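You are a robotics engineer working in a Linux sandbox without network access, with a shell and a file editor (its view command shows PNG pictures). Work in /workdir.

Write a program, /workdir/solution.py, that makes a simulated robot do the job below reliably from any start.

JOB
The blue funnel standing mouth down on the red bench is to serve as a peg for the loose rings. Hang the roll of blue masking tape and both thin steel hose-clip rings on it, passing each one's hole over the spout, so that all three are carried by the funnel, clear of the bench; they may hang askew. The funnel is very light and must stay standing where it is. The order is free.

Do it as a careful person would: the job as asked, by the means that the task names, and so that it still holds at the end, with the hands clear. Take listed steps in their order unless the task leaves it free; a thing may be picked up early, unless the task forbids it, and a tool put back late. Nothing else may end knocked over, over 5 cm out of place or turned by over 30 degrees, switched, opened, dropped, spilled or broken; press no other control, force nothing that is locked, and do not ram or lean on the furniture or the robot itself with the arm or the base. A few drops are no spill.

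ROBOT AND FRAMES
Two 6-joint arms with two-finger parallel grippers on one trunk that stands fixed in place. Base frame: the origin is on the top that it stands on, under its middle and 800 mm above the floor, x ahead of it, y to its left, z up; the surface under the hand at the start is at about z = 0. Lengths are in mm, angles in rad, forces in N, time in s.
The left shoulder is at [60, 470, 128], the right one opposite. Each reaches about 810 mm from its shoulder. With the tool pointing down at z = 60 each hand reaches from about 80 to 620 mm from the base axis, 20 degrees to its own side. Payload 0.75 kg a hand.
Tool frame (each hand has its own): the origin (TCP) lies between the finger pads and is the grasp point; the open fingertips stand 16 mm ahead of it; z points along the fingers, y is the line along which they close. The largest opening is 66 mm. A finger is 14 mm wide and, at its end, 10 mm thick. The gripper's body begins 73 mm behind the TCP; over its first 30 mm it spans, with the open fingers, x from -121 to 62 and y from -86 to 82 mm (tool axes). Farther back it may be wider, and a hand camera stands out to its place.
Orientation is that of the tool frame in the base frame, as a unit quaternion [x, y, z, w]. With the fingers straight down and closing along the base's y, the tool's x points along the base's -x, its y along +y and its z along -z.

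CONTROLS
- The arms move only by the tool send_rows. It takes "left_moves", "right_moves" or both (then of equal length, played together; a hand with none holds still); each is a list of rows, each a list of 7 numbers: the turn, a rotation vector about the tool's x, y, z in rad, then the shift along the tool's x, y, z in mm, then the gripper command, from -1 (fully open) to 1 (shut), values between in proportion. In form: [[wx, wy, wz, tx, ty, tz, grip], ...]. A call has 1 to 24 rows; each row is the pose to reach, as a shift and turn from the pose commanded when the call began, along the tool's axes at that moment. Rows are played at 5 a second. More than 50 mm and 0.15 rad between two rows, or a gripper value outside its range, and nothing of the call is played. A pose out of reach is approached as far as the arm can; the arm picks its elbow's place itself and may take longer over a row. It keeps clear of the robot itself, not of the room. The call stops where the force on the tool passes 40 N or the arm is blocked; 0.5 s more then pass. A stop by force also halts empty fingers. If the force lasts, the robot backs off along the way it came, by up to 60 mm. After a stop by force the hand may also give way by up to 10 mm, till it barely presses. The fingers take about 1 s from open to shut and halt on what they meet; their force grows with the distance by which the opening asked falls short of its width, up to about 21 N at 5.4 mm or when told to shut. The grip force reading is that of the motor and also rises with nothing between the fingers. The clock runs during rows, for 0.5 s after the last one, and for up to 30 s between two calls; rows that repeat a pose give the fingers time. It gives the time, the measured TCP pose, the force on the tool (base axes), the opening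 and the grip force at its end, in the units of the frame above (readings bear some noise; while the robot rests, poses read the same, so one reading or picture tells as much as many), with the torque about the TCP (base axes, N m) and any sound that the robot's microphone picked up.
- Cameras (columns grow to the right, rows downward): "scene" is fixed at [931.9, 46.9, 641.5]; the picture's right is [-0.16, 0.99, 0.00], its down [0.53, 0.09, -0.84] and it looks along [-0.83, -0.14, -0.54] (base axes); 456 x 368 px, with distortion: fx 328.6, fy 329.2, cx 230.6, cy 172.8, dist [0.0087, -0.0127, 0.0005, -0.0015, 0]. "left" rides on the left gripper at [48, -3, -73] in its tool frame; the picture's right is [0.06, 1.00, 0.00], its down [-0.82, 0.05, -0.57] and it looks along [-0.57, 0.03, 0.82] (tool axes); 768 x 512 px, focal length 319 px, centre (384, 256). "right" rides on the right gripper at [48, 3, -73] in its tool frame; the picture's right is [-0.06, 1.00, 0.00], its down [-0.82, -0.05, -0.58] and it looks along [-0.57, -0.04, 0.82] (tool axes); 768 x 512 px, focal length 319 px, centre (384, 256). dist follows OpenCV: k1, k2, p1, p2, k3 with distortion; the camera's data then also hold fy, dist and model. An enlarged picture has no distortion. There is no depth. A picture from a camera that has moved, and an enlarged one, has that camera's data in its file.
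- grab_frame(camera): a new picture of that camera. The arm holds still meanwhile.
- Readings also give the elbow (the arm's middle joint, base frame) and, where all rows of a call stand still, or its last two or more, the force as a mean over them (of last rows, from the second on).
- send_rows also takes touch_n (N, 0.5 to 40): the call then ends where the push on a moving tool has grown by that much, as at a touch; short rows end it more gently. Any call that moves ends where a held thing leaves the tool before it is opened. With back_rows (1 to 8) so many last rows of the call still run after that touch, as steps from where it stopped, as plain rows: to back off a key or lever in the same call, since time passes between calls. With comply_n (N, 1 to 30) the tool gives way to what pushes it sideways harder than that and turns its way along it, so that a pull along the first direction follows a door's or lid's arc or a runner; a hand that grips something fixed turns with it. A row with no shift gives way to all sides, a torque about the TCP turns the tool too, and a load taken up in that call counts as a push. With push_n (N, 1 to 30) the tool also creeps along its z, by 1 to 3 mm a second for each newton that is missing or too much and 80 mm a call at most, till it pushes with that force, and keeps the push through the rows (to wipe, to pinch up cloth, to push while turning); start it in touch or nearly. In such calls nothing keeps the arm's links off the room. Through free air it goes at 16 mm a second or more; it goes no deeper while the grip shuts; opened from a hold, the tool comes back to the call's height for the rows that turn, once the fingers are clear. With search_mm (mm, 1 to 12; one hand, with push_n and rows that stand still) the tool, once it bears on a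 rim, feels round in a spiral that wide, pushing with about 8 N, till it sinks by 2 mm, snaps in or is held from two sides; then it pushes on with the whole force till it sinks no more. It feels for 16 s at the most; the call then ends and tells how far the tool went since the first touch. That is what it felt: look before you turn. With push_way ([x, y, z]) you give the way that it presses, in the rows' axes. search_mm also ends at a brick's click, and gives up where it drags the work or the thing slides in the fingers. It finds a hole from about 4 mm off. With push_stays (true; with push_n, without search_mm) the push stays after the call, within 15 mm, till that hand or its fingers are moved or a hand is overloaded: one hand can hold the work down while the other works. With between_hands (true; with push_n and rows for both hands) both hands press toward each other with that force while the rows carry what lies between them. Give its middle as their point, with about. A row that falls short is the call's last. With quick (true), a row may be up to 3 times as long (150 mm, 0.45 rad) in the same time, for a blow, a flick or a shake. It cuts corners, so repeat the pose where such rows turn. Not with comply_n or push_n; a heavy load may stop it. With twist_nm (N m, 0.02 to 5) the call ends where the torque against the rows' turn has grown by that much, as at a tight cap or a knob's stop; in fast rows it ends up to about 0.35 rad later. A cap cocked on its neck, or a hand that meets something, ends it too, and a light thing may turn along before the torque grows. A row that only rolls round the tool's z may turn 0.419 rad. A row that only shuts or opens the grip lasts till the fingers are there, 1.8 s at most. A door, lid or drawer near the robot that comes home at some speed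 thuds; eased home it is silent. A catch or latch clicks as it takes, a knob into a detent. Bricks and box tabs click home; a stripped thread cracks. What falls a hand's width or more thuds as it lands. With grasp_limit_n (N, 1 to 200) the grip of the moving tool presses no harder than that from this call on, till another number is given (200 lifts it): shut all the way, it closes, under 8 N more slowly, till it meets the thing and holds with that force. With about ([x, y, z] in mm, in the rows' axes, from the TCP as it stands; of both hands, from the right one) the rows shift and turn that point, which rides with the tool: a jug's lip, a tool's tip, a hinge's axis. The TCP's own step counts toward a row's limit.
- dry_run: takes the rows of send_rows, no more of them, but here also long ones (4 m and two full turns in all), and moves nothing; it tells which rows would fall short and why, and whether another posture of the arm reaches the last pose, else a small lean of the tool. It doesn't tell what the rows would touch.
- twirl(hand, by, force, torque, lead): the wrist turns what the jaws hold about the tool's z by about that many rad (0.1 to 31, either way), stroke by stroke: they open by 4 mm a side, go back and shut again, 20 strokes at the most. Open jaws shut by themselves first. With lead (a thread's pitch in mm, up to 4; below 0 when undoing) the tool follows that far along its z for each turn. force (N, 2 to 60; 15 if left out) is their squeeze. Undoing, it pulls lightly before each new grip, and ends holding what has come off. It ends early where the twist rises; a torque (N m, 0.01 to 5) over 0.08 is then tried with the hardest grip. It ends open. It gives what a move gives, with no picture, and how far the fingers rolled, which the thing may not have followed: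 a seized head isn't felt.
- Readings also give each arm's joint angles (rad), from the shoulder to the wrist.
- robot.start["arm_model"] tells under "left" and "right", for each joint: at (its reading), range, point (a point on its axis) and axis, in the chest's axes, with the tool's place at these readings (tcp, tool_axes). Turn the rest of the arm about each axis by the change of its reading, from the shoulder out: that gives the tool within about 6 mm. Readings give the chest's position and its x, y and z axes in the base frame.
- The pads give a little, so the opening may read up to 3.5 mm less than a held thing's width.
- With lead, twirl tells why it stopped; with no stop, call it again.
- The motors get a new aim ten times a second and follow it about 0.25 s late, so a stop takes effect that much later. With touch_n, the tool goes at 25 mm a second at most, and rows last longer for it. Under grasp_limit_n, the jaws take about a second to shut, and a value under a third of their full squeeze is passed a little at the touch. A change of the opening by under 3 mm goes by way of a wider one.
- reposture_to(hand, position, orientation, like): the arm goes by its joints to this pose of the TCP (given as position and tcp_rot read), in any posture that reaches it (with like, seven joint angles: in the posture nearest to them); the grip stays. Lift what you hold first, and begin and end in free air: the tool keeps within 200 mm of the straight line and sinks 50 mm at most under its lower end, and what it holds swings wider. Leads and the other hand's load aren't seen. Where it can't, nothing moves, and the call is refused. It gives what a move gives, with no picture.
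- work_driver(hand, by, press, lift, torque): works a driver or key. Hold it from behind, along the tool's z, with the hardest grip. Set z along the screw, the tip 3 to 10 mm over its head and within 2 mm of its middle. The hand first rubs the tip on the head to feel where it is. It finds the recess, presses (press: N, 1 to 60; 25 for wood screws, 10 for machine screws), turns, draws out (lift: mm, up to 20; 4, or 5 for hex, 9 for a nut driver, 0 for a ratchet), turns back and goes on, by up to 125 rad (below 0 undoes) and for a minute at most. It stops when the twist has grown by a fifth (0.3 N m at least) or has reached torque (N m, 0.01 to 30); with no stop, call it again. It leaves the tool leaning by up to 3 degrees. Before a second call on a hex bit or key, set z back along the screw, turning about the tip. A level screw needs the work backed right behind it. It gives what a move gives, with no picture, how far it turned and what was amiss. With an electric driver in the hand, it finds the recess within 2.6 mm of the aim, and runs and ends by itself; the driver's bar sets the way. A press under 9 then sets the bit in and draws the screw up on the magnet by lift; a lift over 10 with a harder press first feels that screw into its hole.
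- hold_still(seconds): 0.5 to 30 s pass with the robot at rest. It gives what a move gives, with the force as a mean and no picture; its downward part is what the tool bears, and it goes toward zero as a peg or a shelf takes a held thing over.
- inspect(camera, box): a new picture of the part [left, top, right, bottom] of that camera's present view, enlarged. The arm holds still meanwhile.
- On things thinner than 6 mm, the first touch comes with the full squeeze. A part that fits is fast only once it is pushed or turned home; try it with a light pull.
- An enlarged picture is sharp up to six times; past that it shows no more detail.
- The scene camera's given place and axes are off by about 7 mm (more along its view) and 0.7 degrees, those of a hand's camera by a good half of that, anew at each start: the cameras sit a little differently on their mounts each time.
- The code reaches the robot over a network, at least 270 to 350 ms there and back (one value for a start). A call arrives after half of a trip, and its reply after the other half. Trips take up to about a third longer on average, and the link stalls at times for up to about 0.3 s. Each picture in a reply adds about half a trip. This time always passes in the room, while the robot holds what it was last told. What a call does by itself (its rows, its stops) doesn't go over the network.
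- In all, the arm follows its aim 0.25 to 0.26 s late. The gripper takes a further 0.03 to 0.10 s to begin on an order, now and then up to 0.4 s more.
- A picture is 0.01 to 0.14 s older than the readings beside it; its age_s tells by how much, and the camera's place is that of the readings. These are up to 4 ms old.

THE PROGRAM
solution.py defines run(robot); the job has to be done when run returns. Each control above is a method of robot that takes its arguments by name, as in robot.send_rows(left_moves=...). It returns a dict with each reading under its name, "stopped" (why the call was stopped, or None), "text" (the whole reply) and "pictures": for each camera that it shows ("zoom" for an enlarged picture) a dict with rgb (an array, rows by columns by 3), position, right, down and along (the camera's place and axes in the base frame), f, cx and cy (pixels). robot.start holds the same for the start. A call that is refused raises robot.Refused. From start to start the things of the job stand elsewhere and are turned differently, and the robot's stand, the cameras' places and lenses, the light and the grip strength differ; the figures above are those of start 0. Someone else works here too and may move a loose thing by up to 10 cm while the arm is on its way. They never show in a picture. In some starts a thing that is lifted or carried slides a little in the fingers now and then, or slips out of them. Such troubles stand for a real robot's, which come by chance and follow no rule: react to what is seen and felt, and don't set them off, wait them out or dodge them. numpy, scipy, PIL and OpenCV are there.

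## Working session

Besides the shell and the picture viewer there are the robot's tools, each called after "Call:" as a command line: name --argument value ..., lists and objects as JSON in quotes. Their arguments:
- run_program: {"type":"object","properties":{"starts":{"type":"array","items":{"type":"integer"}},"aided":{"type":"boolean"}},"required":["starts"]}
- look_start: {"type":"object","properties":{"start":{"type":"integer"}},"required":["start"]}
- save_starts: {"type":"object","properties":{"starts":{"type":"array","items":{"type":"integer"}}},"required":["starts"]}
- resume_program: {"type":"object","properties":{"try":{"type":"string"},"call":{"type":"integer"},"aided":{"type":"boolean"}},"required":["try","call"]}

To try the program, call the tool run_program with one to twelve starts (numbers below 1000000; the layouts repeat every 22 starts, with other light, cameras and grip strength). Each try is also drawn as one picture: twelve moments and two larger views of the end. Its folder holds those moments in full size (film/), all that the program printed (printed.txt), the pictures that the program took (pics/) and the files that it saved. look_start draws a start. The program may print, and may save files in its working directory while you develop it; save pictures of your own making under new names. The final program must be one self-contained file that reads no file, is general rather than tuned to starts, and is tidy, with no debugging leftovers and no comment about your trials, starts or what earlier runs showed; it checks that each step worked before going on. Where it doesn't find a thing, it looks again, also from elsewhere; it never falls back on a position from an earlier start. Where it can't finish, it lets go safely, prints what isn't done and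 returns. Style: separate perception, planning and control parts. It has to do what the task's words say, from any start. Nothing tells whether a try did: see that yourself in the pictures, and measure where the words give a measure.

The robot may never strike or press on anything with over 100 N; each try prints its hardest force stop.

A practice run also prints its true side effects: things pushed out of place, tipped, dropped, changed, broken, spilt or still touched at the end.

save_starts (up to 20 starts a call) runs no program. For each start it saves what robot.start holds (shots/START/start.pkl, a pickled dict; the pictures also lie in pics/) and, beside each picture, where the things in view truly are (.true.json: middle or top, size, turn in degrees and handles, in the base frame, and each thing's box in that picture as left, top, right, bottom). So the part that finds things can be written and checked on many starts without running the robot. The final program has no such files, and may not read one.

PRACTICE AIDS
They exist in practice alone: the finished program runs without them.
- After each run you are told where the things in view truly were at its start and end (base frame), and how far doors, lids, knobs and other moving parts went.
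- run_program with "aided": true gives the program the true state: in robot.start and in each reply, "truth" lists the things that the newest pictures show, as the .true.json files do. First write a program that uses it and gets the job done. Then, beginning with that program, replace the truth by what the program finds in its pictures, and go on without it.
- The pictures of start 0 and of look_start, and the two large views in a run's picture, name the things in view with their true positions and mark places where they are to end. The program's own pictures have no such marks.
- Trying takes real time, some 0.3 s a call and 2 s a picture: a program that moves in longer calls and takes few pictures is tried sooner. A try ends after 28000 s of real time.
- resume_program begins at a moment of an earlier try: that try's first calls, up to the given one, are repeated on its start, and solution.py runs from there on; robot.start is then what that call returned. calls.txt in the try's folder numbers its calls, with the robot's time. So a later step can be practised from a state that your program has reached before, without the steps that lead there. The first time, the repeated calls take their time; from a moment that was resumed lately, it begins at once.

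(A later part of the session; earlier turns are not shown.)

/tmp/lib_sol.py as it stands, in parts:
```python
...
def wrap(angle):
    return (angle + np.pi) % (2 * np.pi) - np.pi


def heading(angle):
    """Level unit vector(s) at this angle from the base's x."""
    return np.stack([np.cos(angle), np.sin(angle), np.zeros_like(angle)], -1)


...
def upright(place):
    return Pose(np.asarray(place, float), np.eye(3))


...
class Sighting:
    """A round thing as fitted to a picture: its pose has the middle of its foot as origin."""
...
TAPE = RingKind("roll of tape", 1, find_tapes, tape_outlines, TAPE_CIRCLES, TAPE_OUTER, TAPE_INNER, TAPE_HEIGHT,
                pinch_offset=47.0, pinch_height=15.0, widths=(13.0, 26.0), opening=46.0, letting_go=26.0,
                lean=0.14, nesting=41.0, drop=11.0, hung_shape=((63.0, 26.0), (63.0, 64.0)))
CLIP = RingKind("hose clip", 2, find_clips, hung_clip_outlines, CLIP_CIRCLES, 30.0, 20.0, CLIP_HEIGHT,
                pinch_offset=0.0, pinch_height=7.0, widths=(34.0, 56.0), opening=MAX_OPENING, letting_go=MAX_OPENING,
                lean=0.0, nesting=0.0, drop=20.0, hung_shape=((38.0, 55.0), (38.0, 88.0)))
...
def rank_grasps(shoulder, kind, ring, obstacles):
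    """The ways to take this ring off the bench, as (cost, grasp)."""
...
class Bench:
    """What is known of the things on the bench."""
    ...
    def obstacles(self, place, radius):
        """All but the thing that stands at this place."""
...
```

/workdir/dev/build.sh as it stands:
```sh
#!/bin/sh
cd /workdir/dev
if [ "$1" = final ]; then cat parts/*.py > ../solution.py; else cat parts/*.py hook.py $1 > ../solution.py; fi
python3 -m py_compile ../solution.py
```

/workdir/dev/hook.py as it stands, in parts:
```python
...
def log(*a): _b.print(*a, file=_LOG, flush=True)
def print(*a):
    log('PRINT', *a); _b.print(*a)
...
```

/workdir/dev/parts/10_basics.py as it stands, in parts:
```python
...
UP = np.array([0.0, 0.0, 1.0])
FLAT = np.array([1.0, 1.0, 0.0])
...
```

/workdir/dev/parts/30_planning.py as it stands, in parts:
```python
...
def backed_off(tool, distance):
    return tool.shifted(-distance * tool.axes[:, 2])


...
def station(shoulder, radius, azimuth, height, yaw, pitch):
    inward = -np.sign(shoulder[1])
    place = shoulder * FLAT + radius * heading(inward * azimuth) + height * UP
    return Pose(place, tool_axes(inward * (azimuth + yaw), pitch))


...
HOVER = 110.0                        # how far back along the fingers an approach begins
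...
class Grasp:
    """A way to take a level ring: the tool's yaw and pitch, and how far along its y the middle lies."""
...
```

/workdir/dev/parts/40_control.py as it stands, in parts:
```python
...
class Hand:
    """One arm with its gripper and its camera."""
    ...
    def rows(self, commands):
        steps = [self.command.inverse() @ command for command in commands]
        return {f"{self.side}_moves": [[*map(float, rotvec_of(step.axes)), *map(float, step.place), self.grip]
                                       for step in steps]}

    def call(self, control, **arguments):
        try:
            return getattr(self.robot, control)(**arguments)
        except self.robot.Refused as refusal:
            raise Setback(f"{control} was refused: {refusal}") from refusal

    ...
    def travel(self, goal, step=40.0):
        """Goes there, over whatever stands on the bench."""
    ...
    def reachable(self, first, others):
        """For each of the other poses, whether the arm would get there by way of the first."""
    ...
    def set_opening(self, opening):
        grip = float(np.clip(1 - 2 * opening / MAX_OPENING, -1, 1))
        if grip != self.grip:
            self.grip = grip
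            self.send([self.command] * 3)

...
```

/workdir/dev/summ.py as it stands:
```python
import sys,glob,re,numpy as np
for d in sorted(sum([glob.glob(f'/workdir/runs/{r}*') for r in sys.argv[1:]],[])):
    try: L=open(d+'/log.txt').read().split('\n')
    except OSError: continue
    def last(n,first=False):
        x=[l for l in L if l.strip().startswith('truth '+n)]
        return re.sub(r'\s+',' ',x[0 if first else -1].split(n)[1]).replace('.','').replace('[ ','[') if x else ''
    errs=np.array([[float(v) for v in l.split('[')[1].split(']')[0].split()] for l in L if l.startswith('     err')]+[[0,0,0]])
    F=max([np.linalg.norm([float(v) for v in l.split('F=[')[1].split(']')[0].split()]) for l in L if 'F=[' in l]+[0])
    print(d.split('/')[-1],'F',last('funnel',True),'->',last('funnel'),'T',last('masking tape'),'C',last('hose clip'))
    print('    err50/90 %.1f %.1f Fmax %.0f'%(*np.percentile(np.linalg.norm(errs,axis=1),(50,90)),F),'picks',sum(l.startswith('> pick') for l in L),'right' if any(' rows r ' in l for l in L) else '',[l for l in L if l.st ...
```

Call:
run_program --starts '[21,3,11]' --aided true

```text
start 21: the program ran to its end; ended at 362 s after 133 calls; force stops 0; side effects: none; picture: runs/024_start21/film.png
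truly, at the start (base frame, mm): masking tape middle [271.0, 427.0, 13.0], turned -164.0 degrees; funnel middle [206.0, 249.0, 63.0], turned 33.0 degrees; hose clip middle [24.0, 163.0, 6.0], turned 140.0 degrees; hose clip middle [60.0, 370.0, 6.0], turned -73.0 degrees; pink shop rag middle [404.0, -405.0, 14.0]; wire brush middle [305.0, -515.0, 20.0], turned -86.0 degrees; parts scale tare button middle [489.0, -555.0, 19.0], slid to -0.0 (shut 0.0, open 2.0); grease brush middle [410.0, -610.0, 5.0], turned -82.0 degrees; parts scale middle [575.0, -500.0, 9.0], turned -90.0 degrees; vernier gauge middle [207.0, -501.0, 3.0], turned -87.0 degrees; vernier slider middle [213.0, -455.0, 4.0], slid to 30.0 (shut 0.0, open 150.0); measuring jug middle [605.0, -325.0, 73.0], turned -20.0 degrees; C-clamp screw middle [278.0, -277.0, 13.0], turned to 0.0 degrees (shut 0.0, open 16920.0); tin of brake grease middle [515.0, -230.0, 15.0], turned -80.0 degrees; black worn brake pad middle [195.0, -280.0, 5.0], turned -97.0 degrees; C-clamp foot middle [274.0, -171.0, 13.0], slid to 0.0 (shut 0.0, open 118.0)
truly, at the end (base frame, mm): masking tape middle [197.0, 244.0, 47.0], turned 101.0 degrees; funnel middle [211.0, 248.0, 63.0], turned 34.0 degrees; hose clip middle [196.0, 248.0, 74.0], turned -136.0 degrees; hose clip middle [205.0, 240.0, 67.0], turned 70.0 degrees; pink shop rag middle [404.0, -405.0, 14.0]; wire brush middle [305.0, -515.0, 20.0], turned -86.0 degrees; parts scale tare button middle [489.0, -555.0, 19.0], slid to -0.0 (shut 0.0, open 2.0); grease brush middle [410.0, -610.0, 5.0], turned -82.0 degrees; parts scale middle [575.0, -500.0, 9.0], turned -90.0 degrees; vernier gauge middle [207.0, -501.0, 3.0], turned -87.0 degrees; vernier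 slider middle [213.0, -455.0, 4.0], slid to 30.0 (shut 0.0, open 150.0); measuring jug middle [605.0, -325.0, 73.0], turned -20.0 degrees; C-clamp screw middle [278.0, -277.0, 13.0], turned to 0.0 degrees (shut 0.0, open 16920.0); tin of brake grease middle [515.0, -230.0, 15.0], turned -80.0 degrees; old dirty brake caliper right sleeve middle [285.0, 579.0, 35.0], slid to 0.0 (shut 0.0, open 58.0); black charger clamp middle [497.0, 446.0, 12.0], turned 56.0 degrees
truly, parts that move: parts scale tare button slides from 0 (shut) to 2 (open) mm: -0 at the start, -0 to -0 on the way, -0 at the end; vernier slider slides from 0 (shut) to 150 (open) mm: 30 at the start, 30 to 30 on the way, 30 at the end; C-clamp screw turns from 0 (shut) to 16920 (open) degrees: 0 at the start, 0 to 0 on the way, 0 at the end; C-clamp foot slides from 0 (shut) to 118 (open) mm: 0 at the start, 0 to 0 on the way, 0 at the end; old dirty brake caliper right sleeve slides from 0 (shut) to 58 (open) mm: 0 at the start, 0 to 0 on the way, 0 at the end; old dirty brake caliper bleed screw turns from 0 (shut) to 90 (open) degrees: 0 at the start, 0 to 0 on the way, 0 at the end; old dirty brake caliper piston slides from 0 (shut) to 16 (open) mm: 8.4 at the start, 8.4 to 8.4 on the way, 8.4 at the end; old rusty brake caliper bleed screw turns from 0 (shut) to 90 (open) degrees: 0 at the start, 0 to 0 on the way, 0 at the end
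Trying again: the hose clip is not where it was.
Done: roll of tape, 1 of 1 seen hanging on the funnel.
Done: hose clip, 2 of 2 seen hanging on the funnel.

start 3: the program ran to its end; ended at 678 s after 219 calls; force stops 0; side effects: none; picture: runs/024_start3/film.png
truly, at the start (base frame, mm): masking tape middle [246.0, 480.0, 13.0], turned -179.0 degrees; funnel middle [136.0, 241.0, 63.0], turned 178.0 degrees; hose clip middle [-4.0, 174.0, 6.0], turned -87.0 degrees; hose clip middle [89.0, 345.0, 6.0], turned -16.0 degrees; pink shop rag middle [404.0, -405.0, 14.0]; wire brush middle [305.0, -515.0, 20.0], turned -86.0 degrees; parts scale tare button middle [489.0, -555.0, 19.0], slid to -0.0 (shut 0.0, open 2.0); grease brush middle [410.0, -610.0, 5.0], turned -82.0 degrees; parts scale middle [575.0, -500.0, 9.0], turned -90.0 degrees; vernier gauge middle [207.0, -501.0, 3.0], turned -87.0 degrees; vernier slider middle [213.0, -455.0, 4.0], slid to 30.0 (shut 0.0, open 150.0); measuring jug middle [605.0, -325.0, 73.0], turned -20.0 degrees; C-clamp screw middle [278.0, -277.0, 13.0], turned to 0.0 degrees (shut 0.0, open 16920.0); tin of brake grease middle [515.0, -230.0, 15.0], turned -80.0 degrees; black worn brake pad middle [195.0, -280.0, 5.0], turned -97.0 degrees; old rusty brake caliper left sleeve middle [293.0, 118.0, 35.0], slid to 0.0 (shut 0.0, open 58.0)
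truly, at the end (base frame, mm): masking tape middle [146.0, 244.0, 45.0], turned 88.0 degrees; funnel middle [136.0, 244.0, 63.0], turned 178.0 degrees; hose clip middle [147.0, 253.0, 66.0], turned 175.0 degrees; pink shop rag middle [404.0, -405.0, 14.0]; C-clamp screw middle [278.0, -277.0, 13.0], turned to 0.0 degrees (shut 0.0, open 16920.0); wire brush middle [305.0, -515.0, 20.0], turned -86.0 degrees; vernier slider middle [213.0, -455.0, 4.0], slid to 30.0 (shut 0.0, open 150.0); old dirty brake caliper right sleeve middle [285.0, 579.0, 35.0], slid to 0.0 (shut 0.0, open 58.0); vernier gauge middle [207.0, -501.0, 3.0], turned -87.0 degrees; black charger clamp middle [497.0, 446.0, 12.0], turned 56.0 degrees; black worn brake pad middle [195.0, -280.0, 5.0], turned -97.0 degrees; red clamp lead middle [489.0, 384.0, -9.0]; black clamp lever middle [520.0, 429.0, 12.0], turned to -0.0 degrees (shut 0.0, open 24.0); grey-brown brake caliper right sleeve middle [511.0, 529.0, 35.0], slid to 0.0 (shut 0.0, open 58.0); clean new outer brake pad middle [442.0, 607.0, 41.0], turned -110.0 degrees; C-clamp foot middle [274.0, -171.0, 13.0], slid to 0.0 (shut 0.0, open 118.0)
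truly, parts that move: parts scale tare button slides from 0 (shut) to 2 (open) mm: -0 at the start, -0 to -0 on the way, -0 at the end; vernier slider slides from 0 (shut) to 150 (open) mm: 30 at the start, 30 to 30 on the way, 30 at the end; C-clamp screw turns from 0 (shut) to 16920 (open) degrees: 0 at the start, 0 to 0 on the way, 0 at the end; old rusty brake caliper left sleeve slides from 0 (shut) to 58 (open) mm: 0 at the start, 0 to 0 on the way, 0 at the end; old dirty brake caliper right sleeve slides from 0 (shut) to 58 (open) mm: 0 at the start, 0 to 0 on the way, 0 at the end; old dirty brake caliper bleed screw turns from 0 (shut) to 90 (open) degrees: 0 at the start, 0 to 0 on the way, 0 at the end; old dirty brake caliper piston slides from 0 (shut) to 16 (open) mm: 8.4 at the start, 8.4 to 8.4 on the way, 8.4 at the end; old rusty brake caliper bleed screw turns from 0 (shut) to 90 (open) degrees: 0 at the start, 0 to 0 on the way, 0 at the end
Trying again: the hose clip is not where it was.
Done: roll of tape, 1 of 1 seen hanging on the funnel.
Not done: hose clip, 1 of 2 seen hanging on the funnel.

start 11: the program ran to its end; ended at 398 s after 161 calls; force stops 0; side effects: none; picture: runs/024_start11/film.png
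truly, at the start (base frame, mm): masking tape middle [270.0, 450.0, 13.0], turned -90.0 degrees; funnel middle [211.0, 253.0, 63.0], turned 97.0 degrees; hose clip middle [9.0, 233.0, 6.0], turned 29.0 degrees; hose clip middle [167.0, 431.0, 6.0], turned -43.0 degrees; pink shop rag middle [404.0, -405.0, 14.0]; wire brush middle [305.0, -515.0, 20.0], turned -86.0 degrees; parts scale tare button middle [489.0, -555.0, 19.0], slid to -0.0 (shut 0.0, open 2.0); grease brush middle [410.0, -610.0, 5.0], turned -82.0 degrees; parts scale middle [575.0, -500.0, 9.0], turned -90.0 degrees; vernier gauge middle [207.0, -501.0, 3.0], turned -87.0 degrees; vernier slider middle [213.0, -455.0, 4.0], slid to 30.0 (shut 0.0, open 150.0); measuring jug middle [605.0, -325.0, 73.0], turned -20.0 degrees; C-clamp screw middle [278.0, -277.0, 13.0], turned to 0.0 degrees (shut 0.0, open 16920.0); tin of brake grease middle [515.0, -230.0, 15.0], turned -80.0 degrees; black worn brake pad middle [195.0, -280.0, 5.0], turned -97.0 degrees; C-clamp foot middle [274.0, -171.0, 13.0], slid to 0.0 (shut 0.0, open 118.0)
truly, at the end (base frame, mm): masking tape middle [205.0, 244.0, 46.0], turned 156.0 degrees; funnel middle [210.0, 253.0, 63.0], turned 97.0 degrees; hose clip middle [129.0, 234.0, 6.0], turned -62.0 degrees; hose clip middle [206.0, 234.0, 66.0], turned -21.0 degrees; pink shop rag middle [404.0, -405.0, 14.0]; wire brush middle [305.0, -515.0, 20.0], turned -86.0 degrees; parts scale tare button middle [489.0, -555.0, 19.0], slid to -0.0 (shut 0.0, open 2.0); grease brush middle [410.0, -610.0, 5.0], turned -82.0 degrees; parts scale middle [575.0, -500.0, 9.0], turned -90.0 degrees; vernier gauge middle [207.0, -501.0, 3.0], turned -87.0 degrees; vernier slider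 middle [213.0, -455.0, 4.0], slid to 30.0 (shut 0.0, open 150.0); measuring jug middle [605.0, -325.0, 73.0], turned -20.0 degrees; C-clamp screw middle [278.0, -277.0, 13.0], turned to 0.0 degrees (shut 0.0, open 16920.0); tin of brake grease middle [515.0, -230.0, 15.0], turned -80.0 degrees; old dirty brake caliper right sleeve middle [285.0, 579.0, 35.0], slid to 0.0 (shut 0.0, open 58.0); black charger clamp middle [497.0, 446.0, 12.0], turned 56.0 degrees
truly, parts that move: parts scale tare button slides from 0 (shut) to 2 (open) mm: -0 at the start, -0 to -0 on the way, -0 at the end; vernier slider slides from 0 (shut) to 150 (open) mm: 30 at the start, 30 to 30 on the way, 30 at the end; C-clamp screw turns from 0 (shut) to 16920 (open) degrees: 0 at the start, 0 to 0 on the way, 0 at the end; C-clamp foot slides from 0 (shut) to 118 (open) mm: 0 at the start, 0 to 0 on the way, 0 at the end; old dirty brake caliper right sleeve slides from 0 (shut) to 58 (open) mm: 0 at the start, 0 to 0 on the way, 0 at the end; old dirty brake caliper bleed screw turns from 0 (shut) to 90 (open) degrees: 0 at the start, 0 to 0 on the way, 0 at the end; old dirty brake caliper piston slides from 0 (shut) to 16 (open) mm: 8.4 at the start, 8.4 to 8.4 on the way, 8.4 at the end; old rusty brake caliper bleed screw turns from 0 (shut) to 90 (open) degrees: 0 at the start, 0 to 0 on the way, 0 at the end
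Trying again: stopped in row 13 (left hand): the held thing left the tool.
Trying again: stopped in row 9 (left hand): the held thing left the tool.
Trying again: there is no way to take the hose clip.
Trying again: there is no way to take the hose clip.
Trying again: there is no way to take the hose clip.
Trying again: there is no way to take the hose clip.
Trying again: there is no way to take the hose clip.
Trying again: there is no way to take the hose clip.
Trying again: there is no way to take the hose clip.
Trying again: there is no way to take the hose clip.
Trying again: there is no way to take the hose clip.
Trying again: there is no way to take the hose clip.
Trying again: there is no way to take the hose clip.
Done: roll of tape, 1 of 1 seen hanging on the funnel.
Not done: hose clip, 1 of 2 seen hanging on the funnel.
```

```bash
cd /workdir/dev && python3 summ.py 024; for s in 21 3 11; do echo == $s; grep -n "PRINT\|< choose_grasp\|> pick\|hemmed_in \(T\|F\)\|put_down" ../runs/024_start$s/log.txt | cut -c1-120 | head -30; done
```

```text
024_start11 F  [211 253 63] t0 ->  [211 253 63] t0 T  [205 244 46] t9 C  [129 234 6] t0 [206 234 66] t20
    err50/90 1.6 3.2 Fmax 15 picks 15  ['END t 397.7 mount [0.3 0.3 3.5]'] 
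024_start21 F  [206 249 63] t0 ->  [211 248 63] t0 T  [196 244 47] t10 C  [196 248 74] t9 [205 240 67] t5
    err50/90 1.5 2.9 Fmax 17 picks 4  ['END t 362.2 mount [ 0.  -1.7 -0.7]'] 
024_start3 F  [136 241 63] t0 ->  [136 244 63] t0 T  [146 244 45] t1 C  [147 253 66] t18 [82 437 6] t0
    err50/90 1.7 2.9 Fmax 21 picks 3 right ['END t 678.3 mount [ 2.  -2.2 -0.3]'] 
== 21
45:> pick hose clip 
48:< choose_grasp yaw -1.58 pitch -0.68 off -5 room -2 cpu 0.5
59:< choose_grasp yaw -1.40 pitch -0.55 off -5 room -4 cpu 0.5
69:PRINT Trying again: the hose clip is not where it was.
84:> pick roll of tape 
86:< choose_grasp yaw 0.09 pitch 0.00 off 47 room 16 cpu 2.0
94:< choose_grasp yaw 0.09 pitch 0.00 off 47 room 16 cpu 1.9
166:> pick hose clip 
168:< choose_grasp yaw -1.68 pitch -0.15 off 0 room 16 cpu 0.9
175:< choose_grasp yaw -1.66 pitch -0.15 off 0 room 16 cpu 0.9
243:> pick hose clip 
245:< choose_grasp yaw -2.30 pitch 0.20 off 0 room 16 cpu 1.0
252:< choose_grasp yaw -2.15 pitch 0.20 off 0 room 16 cpu 1.0
332:PRINT Done: roll of tape, 1 of 1 seen hanging on the funnel.
333:PRINT Done: hose clip, 2 of 2 seen hanging on the funnel.
== 3
50:> pick hose clip 
52:< choose_grasp yaw -1.51 pitch -0.30 off 0 room 16 cpu 0.7
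60:< choose_grasp yaw -1.55 pitch -0.30 off 0 room 10 cpu 0.9
69:PRINT Trying again: the hose clip is not where it was.
205:> pick roll of tape 
209:< choose_grasp yaw 0.18 pitch 0.00 off 47 room 16 cpu 1.9
216:< choose_grasp yaw 0.26 pitch 0.00 off 47 room 16 cpu 1.6
287:> pick hose clip 
289:< choose_grasp yaw 0.09 pitch -0.15 off 0 room 16 cpu 1.0
296:< choose_grasp yaw -0.09 pitch 0.00 off 0 room 16 cpu 1.0
485:PRINT Done: roll of tape, 1 of 1 seen hanging on the funnel.
486:PRINT Not done: hose clip, 1 of 2 seen hanging on the funnel.
== 11
41:> pick roll of tape 
43:< choose_grasp yaw 0.22 pitch 0.00 off 47 room 16 cpu 1.3
50:< choose_grasp yaw 0.21 pitch 0.00 off 47 room 16 cpu 1.9
120:> pick hose clip 
123:< choose_grasp yaw -0.17 pitch -0.55 off 0 room 10 cpu 0.5
130:< choose_grasp yaw -0.17 pitch -0.68 off 0 room 16 cpu 0.6
197:> pick hose clip 
199:< choose_grasp yaw -0.76 pitch -0.30 off 0 room 16 cpu 1.1
206:< choose_grasp yaw -0.73 pitch -0.15 off 0 room 16 cpu 1.1
234:PRINT Trying again: stopped in row 13 (left hand): the held thing left the tool.
244:> pick hose clip 
246:< choose_grasp yaw -0.46 pitch 0.00 off 0 room 16 cpu 1.3
256:< choose_grasp yaw -0.46 pitch 0.00 off 0 room 16 cpu 1.1
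286:PRINT Trying again: stopped in row 9 (left hand): the held thing left the tool.
296:> pick hose clip 
298:< choose_grasp yaw -0.02 pitch 0.55 off 0 room 16 cpu 1.2
308:PRINT Trying again: there is no way to take the hose clip.
317:> pick hose clip 
319:PRINT Trying again: there is no way to take the hose clip.
328:> pick hose clip 
330:PRINT Trying again: there is no way to take the hose clip.
339:> pick hose clip 
341:PRINT Trying again: there is no way to take the hose clip.
350:> pick hose clip 
352:PRINT Trying again: there is no way to take the hose clip.
361:> pick hose clip 
363:PRINT Trying again: there is no way to take the hose clip.
372:> pick hose clip 
374:PRINT Trying again: there is no way to take the hose clip.
383:> pick hose clip 
```

```bash
cd /workdir/dev && sed -n 206,320p ../runs/024_start11/log.txt | grep -v "err \|^[<>] let_go" | cut -c1-175
```

```text
< choose_grasp yaw -0.73 pitch -0.15 off 0 room 16 cpu 1.1
  #82 rows l n=3 d=[  0.8  19.3 -12.6] t=213.2 p=[ 48.5 235.2 128.3] w=66.0 F=[  0. -12.   1.] 
  #83 look 31 zoom
     fit clip s=0.88 at [ 15.9 254.6   8.6] tilt [-5.6 -3.5] | in tool [  8.8  -6.1 125.2] [14.6 -7.2]
  #84 rows l n=8 d=[ 17.5 -21.1  67.4] t=217.3 p=[ 11.6 238.9  73.7] w=66.0 F=[ 1. -2.  6.] 
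  #85 look 32 zoom
     fit clip s=0.89 at [ 20.2 251.9   6.4] tilt [-0.  -0.9] | in tool [-5.8  7.1 68.4] [5.8 5.9]
  #86 rows l n=5 d=[-9.9 14.1 30.3] t=220.8 p=[ 27.6 246.6  43.6] w=66.0 F=[-1. -1.  6.] 
  #87 look 33 zoom
     fit clip s=0.89 at [ 18.1 249.3   4.2] tilt [-0.2  0.2] | in tool [ 2.3 -5.6 40.3] [9.3 1.2]
  #88 rows l n=4 d=[ 1.4 -3.8 22.9] t=224.6 p=[ 21.5 247.   21. ] w=66.0 F=[ 1. -0.  7.] 
  #89 look 34 zoom
     fit clip s=0.90 at [ 18.2 248.4   3.9] tilt [-0.1 -1.1] | in tool [ 0.6 -1.7 17.5] [ 7.7 -0.6]
  #90 rows l n=3 d=[0. 0. 0.] t=228.8 p=[ 20.8 247.7  20. ] w=39.4 F=[-0. -2.  4.] 
  #91 rows l n=7 d=[ -4.1  -2.4 -40.6] t=231.1 p=[ 26.5 243.8  51.9] w=39.4 F=[ -1.  -3. -10.] 
      truth hose clip [ 16. 230.  38.] t1 [206. 234.  66.] t20
  #92 look 35 zoom
     fit held s=0.29 at [ 25.9 245.7  34.9] tilt [-2.5 -0.2] | in tool [-1.2  0.3 17.5] [10.  -0.9]
< pick  cpu 12.9
> carry_to_spout
  #94 rows l n=21 d=[-106.5  125.9 -147.3] t=238.6 p=[ 47.8 238.1 200.8] w=30.2 F=[ 1. -2.  1.] stopped in row 13 (left hand): the held thing left the tool; the commanded pose
    TEXT ['heard: thud']
      truth hose clip [ 62. 211.   5.] t175 [206. 234.  66.] t20
PRINT Trying again: stopped in row 13 (left hand): the held thing left the tool.
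  #95 rows l n=3 d=[0. 0. 0.] t=240.6 p=[ 47.4 239.  199.5] w=65.8 F=[ 1. -8.  5.] 
  #96 rows l n=2 d=[ 0. -0.  0.] t=241.9 p=[ 47.3 239.1 199.4] w=65.8 F=[ 1. -6.  3.] 
  #97 rows l n=2 d=[ 0.2  0.1 -0.6] t=243.1 p=[ 47.3 239.1 199.4] w=65.8 F=[ 0. -6.  2.] 
  #98 look 36 
     fit clip s=0.89 at [ 75.2 232.4   3. ] tilt [ 2.2 -2.8] | in tool [-53.7   6.8 191.3] [4.5 0.2]
> pick hose clip 
> choose_grasp hose clip 
< choose_grasp yaw -0.46 pitch 0.00 off 0 room 16 cpu 1.3
  #100 rows l n=2 d=[ 0.   0.  -0.3] t=249.2 p=[ 47.2 239.2 199.5] w=65.8 F=[ 0. -5.  1.] 
  #101 reposture [ 47.2 239.2 199.5] [ 47.1 239.2 199.4] None
  #102 rows l n=8 d=[-38.4  11.5  69.3] t=252.7 p=[ 77.2 235.6 124.8] w=65.8 F=[-1.  1.  7.] 
  #103 look 37 
  #104 look 38 zoom
     fit clip s=0.91 at [ 74.9 226.9   2. ] tilt [ 2.4 -4. ] | in tool [ -3.3 -10.1 122.7] [-3.4 -2.2]
> choose_grasp hose clip 
< choose_grasp yaw -0.46 pitch 0.00 off 0 room 16 cpu 1.1
  #106 rows l n=4 d=[-19.6 -18.8  -5.7] t=258.8 p=[ 86.1 209.8 127.6] w=65.8 F=[-2.  9. -4.] 
  #107 look 39 zoom
     fit clip s=0.90 at [ 73.1 226.1   5.4] tilt [ 3.  -2.9] | in tool [ 10.3   2.3 123.9] [0.  1.6]
  #108 rows l n=8 d=[ 2.7  5.8 66.9] t=262.8 p=[ 84.1 218.   64.9] w=65.8 F=[-0. -0.  7.] 
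  #109 look 40 zoom
     fit clip s=0.91 at [ 73.8 222.3   4.2] tilt [ 3.9 -4.2] | in tool [ 6.5 -2.8 61.5] [-1.3 -0.1]
  #110 rows l n=4 d=[-0.4 -3.  23.4] t=266.5 p=[ 80.7 216.8  41.9] w=65.8 F=[-1. -1.  7.] 
  #111 look 41 zoom
     fit clip s=0.91 at [ 74.2 220.7   4.3] tilt [ 3.9 -4.5] | in tool [ 3.7 -1.2 38.4] [ 0.2 -0. ]
  #112 rows l n=4 d=[ 2.1 -1.2 21.9] t=270.4 p=[ 78.5 218.8  20.7] w=65.8 F=[ 1. -2.  7.] 
  #113 look 42 zoom
     fit clip s=0.91 at [ 74.3 219.7   4.1] tilt [ 3.8 -4.8] | in tool [ 1.9 -1.8 17.2] [ 0.1 -0.1]
  #114 rows l n=3 d=[0. 0. 0.] t=274.8 p=[ 78.2 219.3  20. ] w=41.0 F=[2. 1. 6.] 
      truth hose clip [ 62. 213.   5.] t175 [206. 234.  66.] t20
  #115 rows l n=7 d=[ -1.2  -1.9 -40.9] t=277.0 p=[ 80.7 218.7  50. ] w=41.0 F=[  1.  -1. -10.] 
      truth hose clip [ 65. 213.  34.] t175 [206. 234.  66.] t20
  #116 look 43 zoom
     fit held s=0.34 at [ 78.3 221.6  32.8] tilt [ 1.8 -5.2] | in tool [ 1.   0.1 17.8] [ 2.3 -0.6]
< pick  cpu 15.3
> carry_to_spout
      truth hose clip [ 65. 211.  36.] t175 [206. 234.  66.] t20
  #118 rows l n=19 d=[-114.1  119.9 -137.3] t=284.5 p=[ 80.1 218.6 188.7] w=30.1 F=[-0.  0.  6.] stopped in row 9 (left hand): the held thing left the tool; the commanded pose
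    TEXT []
      truth hose clip [129. 234.   6.] t0 [206. 234.  66.] t20
PRINT Trying again: stopped in row 9 (left hand): the held thing left the tool.
  #119 rows l n=3 d=[0. 0. 0.] t=286.5 p=[ 80.1 218.3 187.7] w=66.0 F=[ 1. -1.  6.] 
  #120 rows l n=2 d=[-0.  0.  0.] t=287.7 p=[ 80.1 218.4 187.4] w=66.0 F=[-2. -0.  5.] 
  #121 rows l n=2 d=[  2.2   1.4 -17.3] t=288.9 p=[ 80.5 218.7 196.4] w=66.0 F=[ 1. -3. -8.] 
  #122 look 44 
     fit clip s=0.82 at [137.6 260.4   6.6] tilt [ 3.3 -2.3] | in tool [-53.8  52.8 188.5] [2.2 2.5]
> pick hose clip 
> choose_grasp hose clip 
< choose_grasp yaw -0.02 pitch 0.55 off 0 room 16 cpu 1.2
  #124 rows l n=2 d=[ 0.4  0.2 -3.3] t=296.0 p=[ 79.9 218.9 199.2] w=66.0 F=[-0. -2. -8.] 
  #125 reposture [ 79.9 218.9 199.2] [ 79.9 219.2 199.5] None
  #126 rows l n=17 d=[12.3 33.4 92. ] t=301.4 p=[ 75.4 264.9 110.7] w=66.0 F=[-1.  0.  6.] 
  #127 look 45 
  #128 look 46 zoom
     fit clip s=0.80 at [152.6 254.2   6.6] tilt [ 1.4 -0.5] | in tool [-12.  -10.3 128.8] [-30.8  -0.2]
> choose_grasp hose clip 
PRINT Trying again: there is no way to take the hose clip.
  #129 rows l n=9 d=[ -0.7   0.7 -63.7] t=308.2 p=[ 45.5 265.4 159.1] w=66.0 F=[ 1. -2. -8.] 
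  #130 rows l n=5 d=[-21.4   0.7 -35. ] t=310.1 p=[ 44.2 266.3 199.3] w=66.0 F=[-2. -2. -7.] 
  #131 look 47 
     fit clip s=0.81 at [152.8 260.3   7.7] tilt [ 2.3 -0.7] | in tool [  6.7  -7.5 220. ] [-31.6   0.2]
> pick hose clip 
> choose_grasp hose clip 
PRINT Trying again: there is no way to take the hose clip.
```

```bash
cd /workdir/dev && grep -n "fit spout\|fit funnel" ../runs/024_start11/log.txt | cut -c1-110 | tail -8; cat parts/*.py > /tmp/lib_sol.py && cat > t21.py <<'EOF'
import sys; sys.path.insert(0,'/tmp')
from lib_sol import *
np.set_printoptions(precision=1,suppress=True,linewidth=200)
sh=np.array([60,470,128.]); shs=[sh,sh*[1,-1,1]]
class Free:
    def gaps(s,a,b): return lambda p: np.full(len(p),99.)
for fun in ([212,250,0],[200,60,0]):
  fun=np.array(fun,float)
  for dist in (66,78,90):
    out=[]
    for a in np.arange(8)*np.pi/4:
        b=Bench(shs); b.clutter=Free(); b.funnel=fun; b.hung={TAPE:1,CLIP:1}
        foot=fun+dist*heading(a)
        r=sorted(rank_grasps(sh,CLIP,Sighting(upright(foot),1),b.obstacles(foot,30)),key=itemgetter(0))
        c,g=r[0]; out.append('%d: %.1f(%.1f,%.2f)'%(np.degrees(a),c,wrap(g.yaw-a),g.pitch))
    print(fun,dist,' '.join(out))
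EOF
python3 t21.py
```

```text
32:     fit funnel s=0.73 at [208.  267.6  14. ] tilt [ 2.  -3.1] | in tool [ 17.9 126.9 260.2] [ 2.9 -2. ]
84:     fit spout at [216.5 254.5 117.1] | in tool [ 18.7 -14.   74.9]
92:     fit spout at [217.1 254.4 121.5] | in tool [ 34.8 -12.4  39.9]
118:     fit spout at [213.8 254.6 119.4] | in tool [-15.1  -2.4  96.8]
161:     fit spout at [208.7 248.9 122.6] | in tool [-23.4  -4.9  69.7]
169:     fit spout at [212.4 248.5 131.2] | in tool [-11.8  -0.4  32. ]
179:     fit spout at [214.3 247.  132. ] | in tool [ 6.5 -1.7  7.8]
195:     fit spout at [214.5 255.1 119.6] | in tool [-14.9   6.   96.6]
[212. 250.   0.] 66 0: 19.4(-0.0,-0.55) 45: 15.6(-0.0,-0.68) 90: 25.9(-3.1,0.55) 135: inf(0.8,0.00) 180: 15.8(-0.0,-0.68) 225: 21.7(-0.0,-0.42) 270: 19.3(0.0,-0.55) 315: 18.5(0.0,-0.42)
[212. 250.   0.] 78 0: 3.6(-0.0,-0.55) 45: 3.9(0.0,-0.68) 90: 8.1(3.1,0.40) 135: inf(0.8,0.00) 180: 4.2(-0.1,-0.68) 225: 6.2(0.1,-0.30) 270: 4.2(0.0,-0.42) 315: 3.9(0.0,-0.42)
[212. 250.   0.] 90 0: 0.6(0.0,-0.30) 45: 0.7(-0.1,-0.30) 90: 2.5(-0.2,-0.30) 135: 12.3(-3.1,0.20) 180: 0.8(0.0,-0.30) 225: 0.8(-0.1,-0.30) 270: 0.6(0.0,-0.30) 315: 0.6(0.0,-0.30)
[200.  60.   0.] 66 0: inf(3.1,0.00) 45: 19.6(0.1,-0.68) 90: inf(1.4,0.00) 135: inf(0.5,0.00) 180: inf(-0.4,0.00) 225: inf(-1.1,0.00) 270: inf(-1.8,0.00) 315: inf(-2.5,0.00)
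[200.  60.   0.] 78 0: 5.3(-0.0,-0.30) 45: 4.2(-0.1,-0.68) 90: 4.8(3.1,0.55) 135: 4.8(-3.1,0.55) 180: 17.7(-0.1,-0.15) 225: 14.3(-0.1,-0.15) 270: inf(-1.8,0.00) 315: inf(-2.5,0.00)
[200.  60.   0.] 90 0: 1.2(-0.0,-0.30) 45: 0.8(-0.0,-0.30) 90: 0.8(3.1,0.40) 135: 0.9(-3.1,0.40) 180: 11.3(-0.1,-0.15) 225: 9.8(-0.1,-0.15) 270: 13.0(-0.0,0.00) 315: 14.4(0.1,0.00)
```

```bash
cd /workdir/runs && for d in 01[0-9]_* 02[0-9]_*; do [ -f $d/log.txt ] || continue; n=$(grep -c "left the tool" $d/log.txt); p=$(grep -c "> pick" $d/log.txt); echo -n "$d:$((n/2))/$p "; done; echo; grep -h -A3 "#.*left the tool" 01[0-9]_*/log.txt 02[0-9]_*/log.txt | grep "rows\|truth" | cut -c1-150 | head -50
```

```text
010_start0:0/3 011_start0:0/0 011_start4:0/0 012_start0:0/0 012_start4:0/0 013_start0:0/0 014_start0:0/4 016_start0:1/6 016_start10:2/6 017_start1:0/4 017_start13:0/5 017_start21:0/15 017_start5:0/5 020_start2:1/6 020_start21:0/15 020_start3:0/21 020_start6:0/4 020_start8:0/3 020_start9:0/5 022_start10:0/7 022_start2:0/3 022_start21:0/15 022_start3:0/16 023_start21:0/0 024_start11:2/15 024_start21:0/4 024_start3:0/3 
  #164 rows r n=24 d=[  62.1 -154.6 -149.9] t=368.0 p=[137.  -96.6 190.7] w=30.1 F=[1. 6. 5.] stopped in row 9 (right hand): the held thing left the t
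      truth hose clip [  88. -115.    5.] t175 [225. 105.  65.] t21
  #145 rows l n=21 d=[  -3.3 -182.9 -168.6] t=254.8 p=[188.7 444.1  88. ] w=29.9 F=[ 1. -0.  6.] stopped in row 5 (left hand): the held thing left the
      truth hose clip [236. 244.  65.] t19 [210. 453.   6.] t0
  #187 rows l n=21 d=[  81.6 -197.3 -124.9] t=335.2 p=[254.5 407.3 200.5] w=30.3 F=[ 8. -2.  1.] stopped in row 14 (left hand): the held thing left th
      truth hose clip [236. 244.  65.] t19 [237. 322.   6.] t0
  #152 rows r n=24 d=[ -57.6  -28.2 -142.6] t=342.7 p=[186.  -54.2 199.4] w=29.8 F=[1. 8. 7.] stopped in row 10 (right hand): the held thing left the 
      truth hose clip [118.  50.   6.] t172 [221.  60.  65.] t22
  #94 rows l n=21 d=[-106.5  125.9 -147.3] t=238.6 p=[ 47.8 238.1 200.8] w=30.2 F=[ 1. -2.  1.] stopped in row 13 (left hand): the held thing left the
      truth hose clip [ 62. 211.   5.] t175 [206. 234.  66.] t20
  #118 rows l n=19 d=[-114.1  119.9 -137.3] t=284.5 p=[ 80.1 218.6 188.7] w=30.1 F=[-0.  0.  6.] stopped in row 9 (left hand): the held thing left the
      truth hose clip [129. 234.   6.] t0 [206. 234.  66.] t20
```

```bash
cd /workdir/dev && sed -n 38,84p ../runs/024_start21/log.txt | grep -v "^[<>] let_go" | cut -c1-200; sed -n 50,70p ../runs/024_start3/log.txt | cut -c1-200
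```

```text
     fit tape s=0.78 at [262.1 436.8   2. ] tilt [ 2.3 -1.1] | in tool [ 12.9 304.5 272.5] [ 3.3 -0.5]
  #14 rows l n=16 d=[ -44.7 -122.7   38.7] t=50.6 p=[215.9   5.4 228. ] w=65.8 F=[-5. 15. -5.] 
     err [ 1.4  0.4 -2. ] [ 0.3 -0.3  0.3]
  #15 look 8 
< survey  cpu 28.7
> hemmed_in 
< hemmed_in  cpu 1.5
> pick hose clip 
> choose_grasp hose clip 
  #16 dry left hand would fall short: row 12, 13, 14, 15, 16, 17, 18, 19, 20 (row 12: the arm would meet the robot's body; short by 4.0 mm a
< choose_grasp yaw -1.58 pitch -0.68 off -5 room -2 cpu 0.5
  #17 rows l n=19 d=[351.4 -50.6  42.5] t=62.4 p=[ 65.9 297.5 101.9] w=65.8 F=[-1. -2.  6.] 
     err [2.2 0.8 0.5] [-0.6 -0.4 -0.1]
  #18 look 9 
  #19 look 10 zoom
     fit clip s=0.53 at [ 61.8 375.    8.8] tilt [ 3.4 -1. ] | in tool [  2.2  -5.1 120.9] [35.   3.8]
> choose_grasp hose clip 
  #20 dry left hand would fall short: row 7, 8, 9, 10, 11, 12, 13, 14, 15, 16, 17, 18, 19, 20 (row 7: the arm would meet the robot's body; s
  #21 dry left hand would fall short: row 7, 8, 9, 10, 11, 12, 13, 14, 15, 16, 17, 18, 19, 20 (row 7: the arm would meet the robot's body; s
  #22 dry left hand would fall short: row 7, 8, 9, 10, 11, 12, 13, 14, 15, 16, 17, 18, 19, 20 (row 7: the arm would meet the robot's body; s
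  #23 dry left hand would fall short: row 11, 12, 13, 14, 15, 16, 17, 18, 19, 20 (row 11: the arm would meet the robot's body; short by 5.0 
< choose_grasp yaw -1.40 pitch -0.55 off -5 room -4 cpu 0.5
  #24 rows l n=4 d=[  2.3  26.9 -22.8] t=69.4 p=[ 92.2 289.  114.2] w=65.8 F=[-1. -0. -6.] 
     err [ 1.  -0.4 -2. ] [ 0.2 -0.2 -0.1]
  #25 look 11 zoom
     fit clip s=0.56 at [ 60.9 374.4   9.5] tilt [ 3.4 -1.1] | in tool [ 17.  -10.8 137.3] [30.2  0.3]
  #26 rows l n=8 d=[ 2.4 -0.4 72. ] t=75.2 p=[ 83.1 322.2  61.4] w=65.8 F=[ 2. -1.  6.] 
      truth hose clip [ 24. 163.   6.] t0 [ 50. 326.   6.] t1
     err [ 0.9 -0.4  1. ] [-0.4 -0.3 -0. ]
      truth hose clip [ 24. 163.   6.] t0 [ 45. 307.   6.] t0
  #27 look 12 zoom
PRINT Trying again: the hose clip is not where it was.
  #28 rows l n=13 d=[ -1.1   1.3 -96.2] t=79.5 p=[ 95.6 274.6 135.2] w=65.8 F=[-2.  7. -5.] 
     err [ 0.6  0.2 -1.9] [-0.2 -0.2 -0.3]
  #29 rows l n=6 d=[ 37.9  -3.8 -55.8] t=81.6 p=[ 96.2 274.4 199.7] w=65.8 F=[ 1.  0. -9.] 
     err [ 0.6 -0.2 -0.3] [ 0.4 -0.  -0. ]
  #30 look 13 
     fit tape s=0.92 at [264.  436.9   4.3] tilt [ 1.9 -1.5] | in tool [  8.7 202.4 227.9] [30.  -1.2]
     fit clip s=0.89 at [ 43.9 317.2  11. ] tilt [2.1 1.4] | in tool [-62.2 -34.7 187.4] [32.4 -0.6]
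     fit clip s=0.86 at [ 19.6 167.2   6.5] tilt [ 0.9 -3.1] | in tool [-186.2  -83.2  114.2] [28.7 -2.5]
> hemmed_in 
< hemmed_in  cpu 2.3
> hemmed_in 
< hemmed_in  cpu 3.0
> pick roll of tape 
> pick hose clip 
> choose_grasp hose clip 
< choose_grasp yaw -1.51 pitch -0.30 off 0 room 16 cpu 0.7
  #18 rows l n=17 d=[332.4  -4.6  25.6] t=66.2 p=[113.2 298.3 123.7] w=66.2 F=[-1. -2.  6.] 
     err [0.7 0.1 1. ] [-0.4 -0.5 -0.4]
  #19 look 10 
  #20 look 11 zoom
     fit clip s=0.78 at [102.7 341.7  -0.3] tilt [-2.8  2.2] | in tool [  5.6  -8.7 130.4] [18.8 -2.1]
> choose_grasp hose clip 
  #21 dry left hand would fall short: row 18, 19, 20 (row 18: the arm would meet the robot's body; short by 4.0 mm and 0.0 rad; no clear pos
< choose_grasp yaw -1.55 pitch -0.30 off 0 room 10 cpu 0.9
  #22 rows l n=3 d=[ 12.  -17.9  -1.4] t=72.6 p=[ 95.  307.1 125.3] w=66.2 F=[  3. -11.   2.] 
     err [ 1.1 -0.3 -0.5] [-0.  -0.2 -0.1]
  #23 look 12 zoom
     fit clip s=0.78 at [101.7 339.2   1.2] tilt [-2.5  1.9] | in tool [ -1.8   1.2 128.2] [16.7  0.6]
  #24 rows l n=8 d=[-3.7 -1.1 65.6] t=77.2 p=[ 96.4 320.2  64.2] w=66.2 F=[-0. -3.  6.] 
      truth hose clip [ -4. 174.   6.] t0 [ 82. 437.   6.] t0
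     err [ 0.2 -0.7  1.1] [-0.5 -0.4  0.3]
  #25 look 13 zoom
PRINT Trying again: the hose clip is not where it was.
> let_go
```

```bash
cd /workdir/dev && cat > x_guard.py <<'EOF'

def _exp(robot):
    hand = Hand(robot, 'left'); sh = hand.shoulder
    hand.travel(station(sh, 260, 1.3, 240, 0, 0))
    for opening, pitches in ((66, (-0.9, -0.78, -0.68, -0.55, -0.42)), (52, (-0.68,)), (0, (-0.68, -0.42))):
        hand.set_opening(opening)
        for pitch in pitches:
            res = []
            for z in (-10, -5, 0, 5, 10, 15, 20, 30):
                az = -1.5
                def pose(r): return Grasp(CLIP, az, pitch, 0.0).pose(sh * FLAT + r * heading(az) + z * UP)
                best = np.nan
                radii = np.arange(124, 73, -3.0)
                try: ok = hand.reachable(backed_off(pose(160), HOVER), [pose(r) for r in radii])
                except Setback as e: log(e); break
                if any(ok): best = radii[ok].min()
                res.append(best)
            log('GUARD', opening, pitch, np.array(res))
    for pitch, z, r in ((-0.68, 10, 85), (-0.68, 0, 80), (-0.78, 10, 85)):
        log(hand.call('dry_run', **hand.rows([backed_off(pose(160), HOVER), pose(r)]))['text'])
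_run = _exp
EOF
./build.sh x_guard.py
```

```text
(no output)
```

Call:
run_program --starts '[21]' --aided true

```text
start 21: the program ran to its end; ended at 38 s after 70 calls; force stops 0; side effects: none; picture: runs/025_start21/film.png
truly, at the start (base frame, mm): masking tape middle [271.0, 427.0, 13.0], turned -164.0 degrees; funnel middle [206.0, 249.0, 63.0], turned 33.0 degrees; hose clip middle [24.0, 163.0, 6.0], turned 140.0 degrees; hose clip middle [60.0, 370.0, 6.0], turned -73.0 degrees; pink shop rag middle [404.0, -405.0, 14.0]; wire brush middle [305.0, -515.0, 20.0], turned -86.0 degrees; parts scale tare button middle [489.0, -555.0, 19.0], slid to -0.0 (shut 0.0, open 2.0); grease brush middle [410.0, -610.0, 5.0], turned -82.0 degrees; parts scale middle [575.0, -500.0, 9.0], turned -90.0 degrees; vernier gauge middle [207.0, -501.0, 3.0], turned -87.0 degrees; vernier slider middle [213.0, -455.0, 4.0], slid to 30.0 (shut 0.0, open 150.0); measuring jug middle [605.0, -325.0, 73.0], turned -20.0 degrees; C-clamp screw middle [278.0, -277.0, 13.0], turned to 0.0 degrees (shut 0.0, open 16920.0); tin of brake grease middle [515.0, -230.0, 15.0], turned -80.0 degrees; black worn brake pad middle [195.0, -280.0, 5.0], turned -97.0 degrees; C-clamp foot middle [274.0, -171.0, 13.0], slid to 0.0 (shut 0.0, open 118.0)
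truly, at the end (base frame, mm): masking tape middle [271.0, 427.0, 13.0], turned -164.0 degrees; funnel middle [206.0, 249.0, 63.0], turned 33.0 degrees; hose clip middle [24.0, 163.0, 6.0], turned 140.0 degrees; hose clip middle [60.0, 370.0, 6.0], turned -73.0 degrees; pink shop rag middle [404.0, -405.0, 14.0]; wire brush middle [305.0, -515.0, 20.0], turned -86.0 degrees; parts scale tare button middle [489.0, -555.0, 19.0], slid to -0.0 (shut 0.0, open 2.0); grease brush middle [410.0, -610.0, 5.0], turned -82.0 degrees; parts scale middle [575.0, -500.0, 9.0], turned -90.0 degrees; vernier gauge middle [207.0, -501.0, 3.0], turned -87.0 degrees; vernier slider middle [213.0, -455.0, 4.0], slid to 30.0 (shut 0.0, open 150.0); old rusty brake caliper left sleeve middle [293.0, 118.0, 35.0], slid to 0.0 (shut 0.0, open 58.0); measuring jug middle [605.0, -325.0, 73.0], turned -20.0 degrees; old rusty brake caliper piston middle [273.0, 66.0, 37.0], slid to 8.4 (shut 0.0, open 16.0); old rusty brake caliper middle [274.0, 66.0, 36.0], turned -83.0 degrees; C-clamp screw middle [278.0, -277.0, 13.0], turned to 0.0 degrees (shut 0.0, open 16920.0)
truly, parts that move: parts scale tare button slides from 0 (shut) to 2 (open) mm: -0 at the start, -0 to -0 on the way, -0 at the end; vernier slider slides from 0 (shut) to 150 (open) mm: 30 at the start, 30 to 30 on the way, 30 at the end; C-clamp screw turns from 0 (shut) to 16920 (open) degrees: 0 at the start, 0 to 0 on the way, 0 at the end; C-clamp foot slides from 0 (shut) to 118 (open) mm: 0 at the start, 0 to 0 on the way, 0 at the end; old rusty brake caliper left sleeve slides from 0 (shut) to 58 (open) mm: 0 at the start, 0 to 0 on the way, 0 at the end; old rusty brake caliper piston slides from 0 (shut) to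 16 (open) mm: 8.4 at the start, 8.4 to 8.4 on the way, 8.4 at the end
```

```bash
cd /workdir/dev && grep -h "GUARD\|Trace\|refused" ../runs/025_start21/log.txt | cut -c1-200; tail -8 ../runs/025_start21/log.txt | cut -c1-500
```

```text
GUARD 66 -0.9 [ 82.  88.  88.  91.  97. 103. 109. 112.]
GUARD 66 -0.78 [ 88.  91.  91.  94. 100. 103. 109. 112.]
GUARD 66 -0.68 [ 94.  94.  94.  97. 100. 106. 109. 112.]
GUARD 66 -0.55 [ 97. 100. 100. 100. 103. 106. 109. 112.]
GUARD 66 -0.42 [103. 103. 103. 103. 103. 106. 109. 112.]
GUARD 52 -0.68 [ 94.  97.  94.  97. 100. 106. 109. 112.]
GUARD 0 -0.68 [ 94.  97.  97.  97. 100. 103. 106. 112.]
GUARD 0 -0.42 [106. 106. 106. 106. 106. 106. 106. 109.]
GUARD 0 -0.42 [106. 106. 106. 106. 106. 106. 106. 109.]
  #68 dry left hand would fall short: row 2 (row 2: the arm would meet the robot's body; short by 33.0 mm and 0.0 rad; no clear posture reac
left hand would fall short: row 2 (row 2: the arm would meet the robot's body; short by 33.0 mm and 0.0 rad; no clear posture reaches the last pose from here)
  #69 dry left hand would fall short: row 2 (row 2: the arm would meet the robot's body; short by 24.0 mm and 0.0 rad; no clear posture reac
left hand would fall short: row 2 (row 2: the arm would meet the robot's body; short by 24.0 mm and 0.0 rad; no clear posture reaches the last pose from here)
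  #70 dry left hand would fall short: row 2 (row 2: the arm would meet the robot's body; short by 28.0 mm and 0.0 rad; no clear posture reac
left hand would fall short: row 2 (row 2: the arm would meet the robot's body; short by 28.0 mm and 0.0 rad; no clear posture reaches the last pose from here)
END t 29.7 mount None
```

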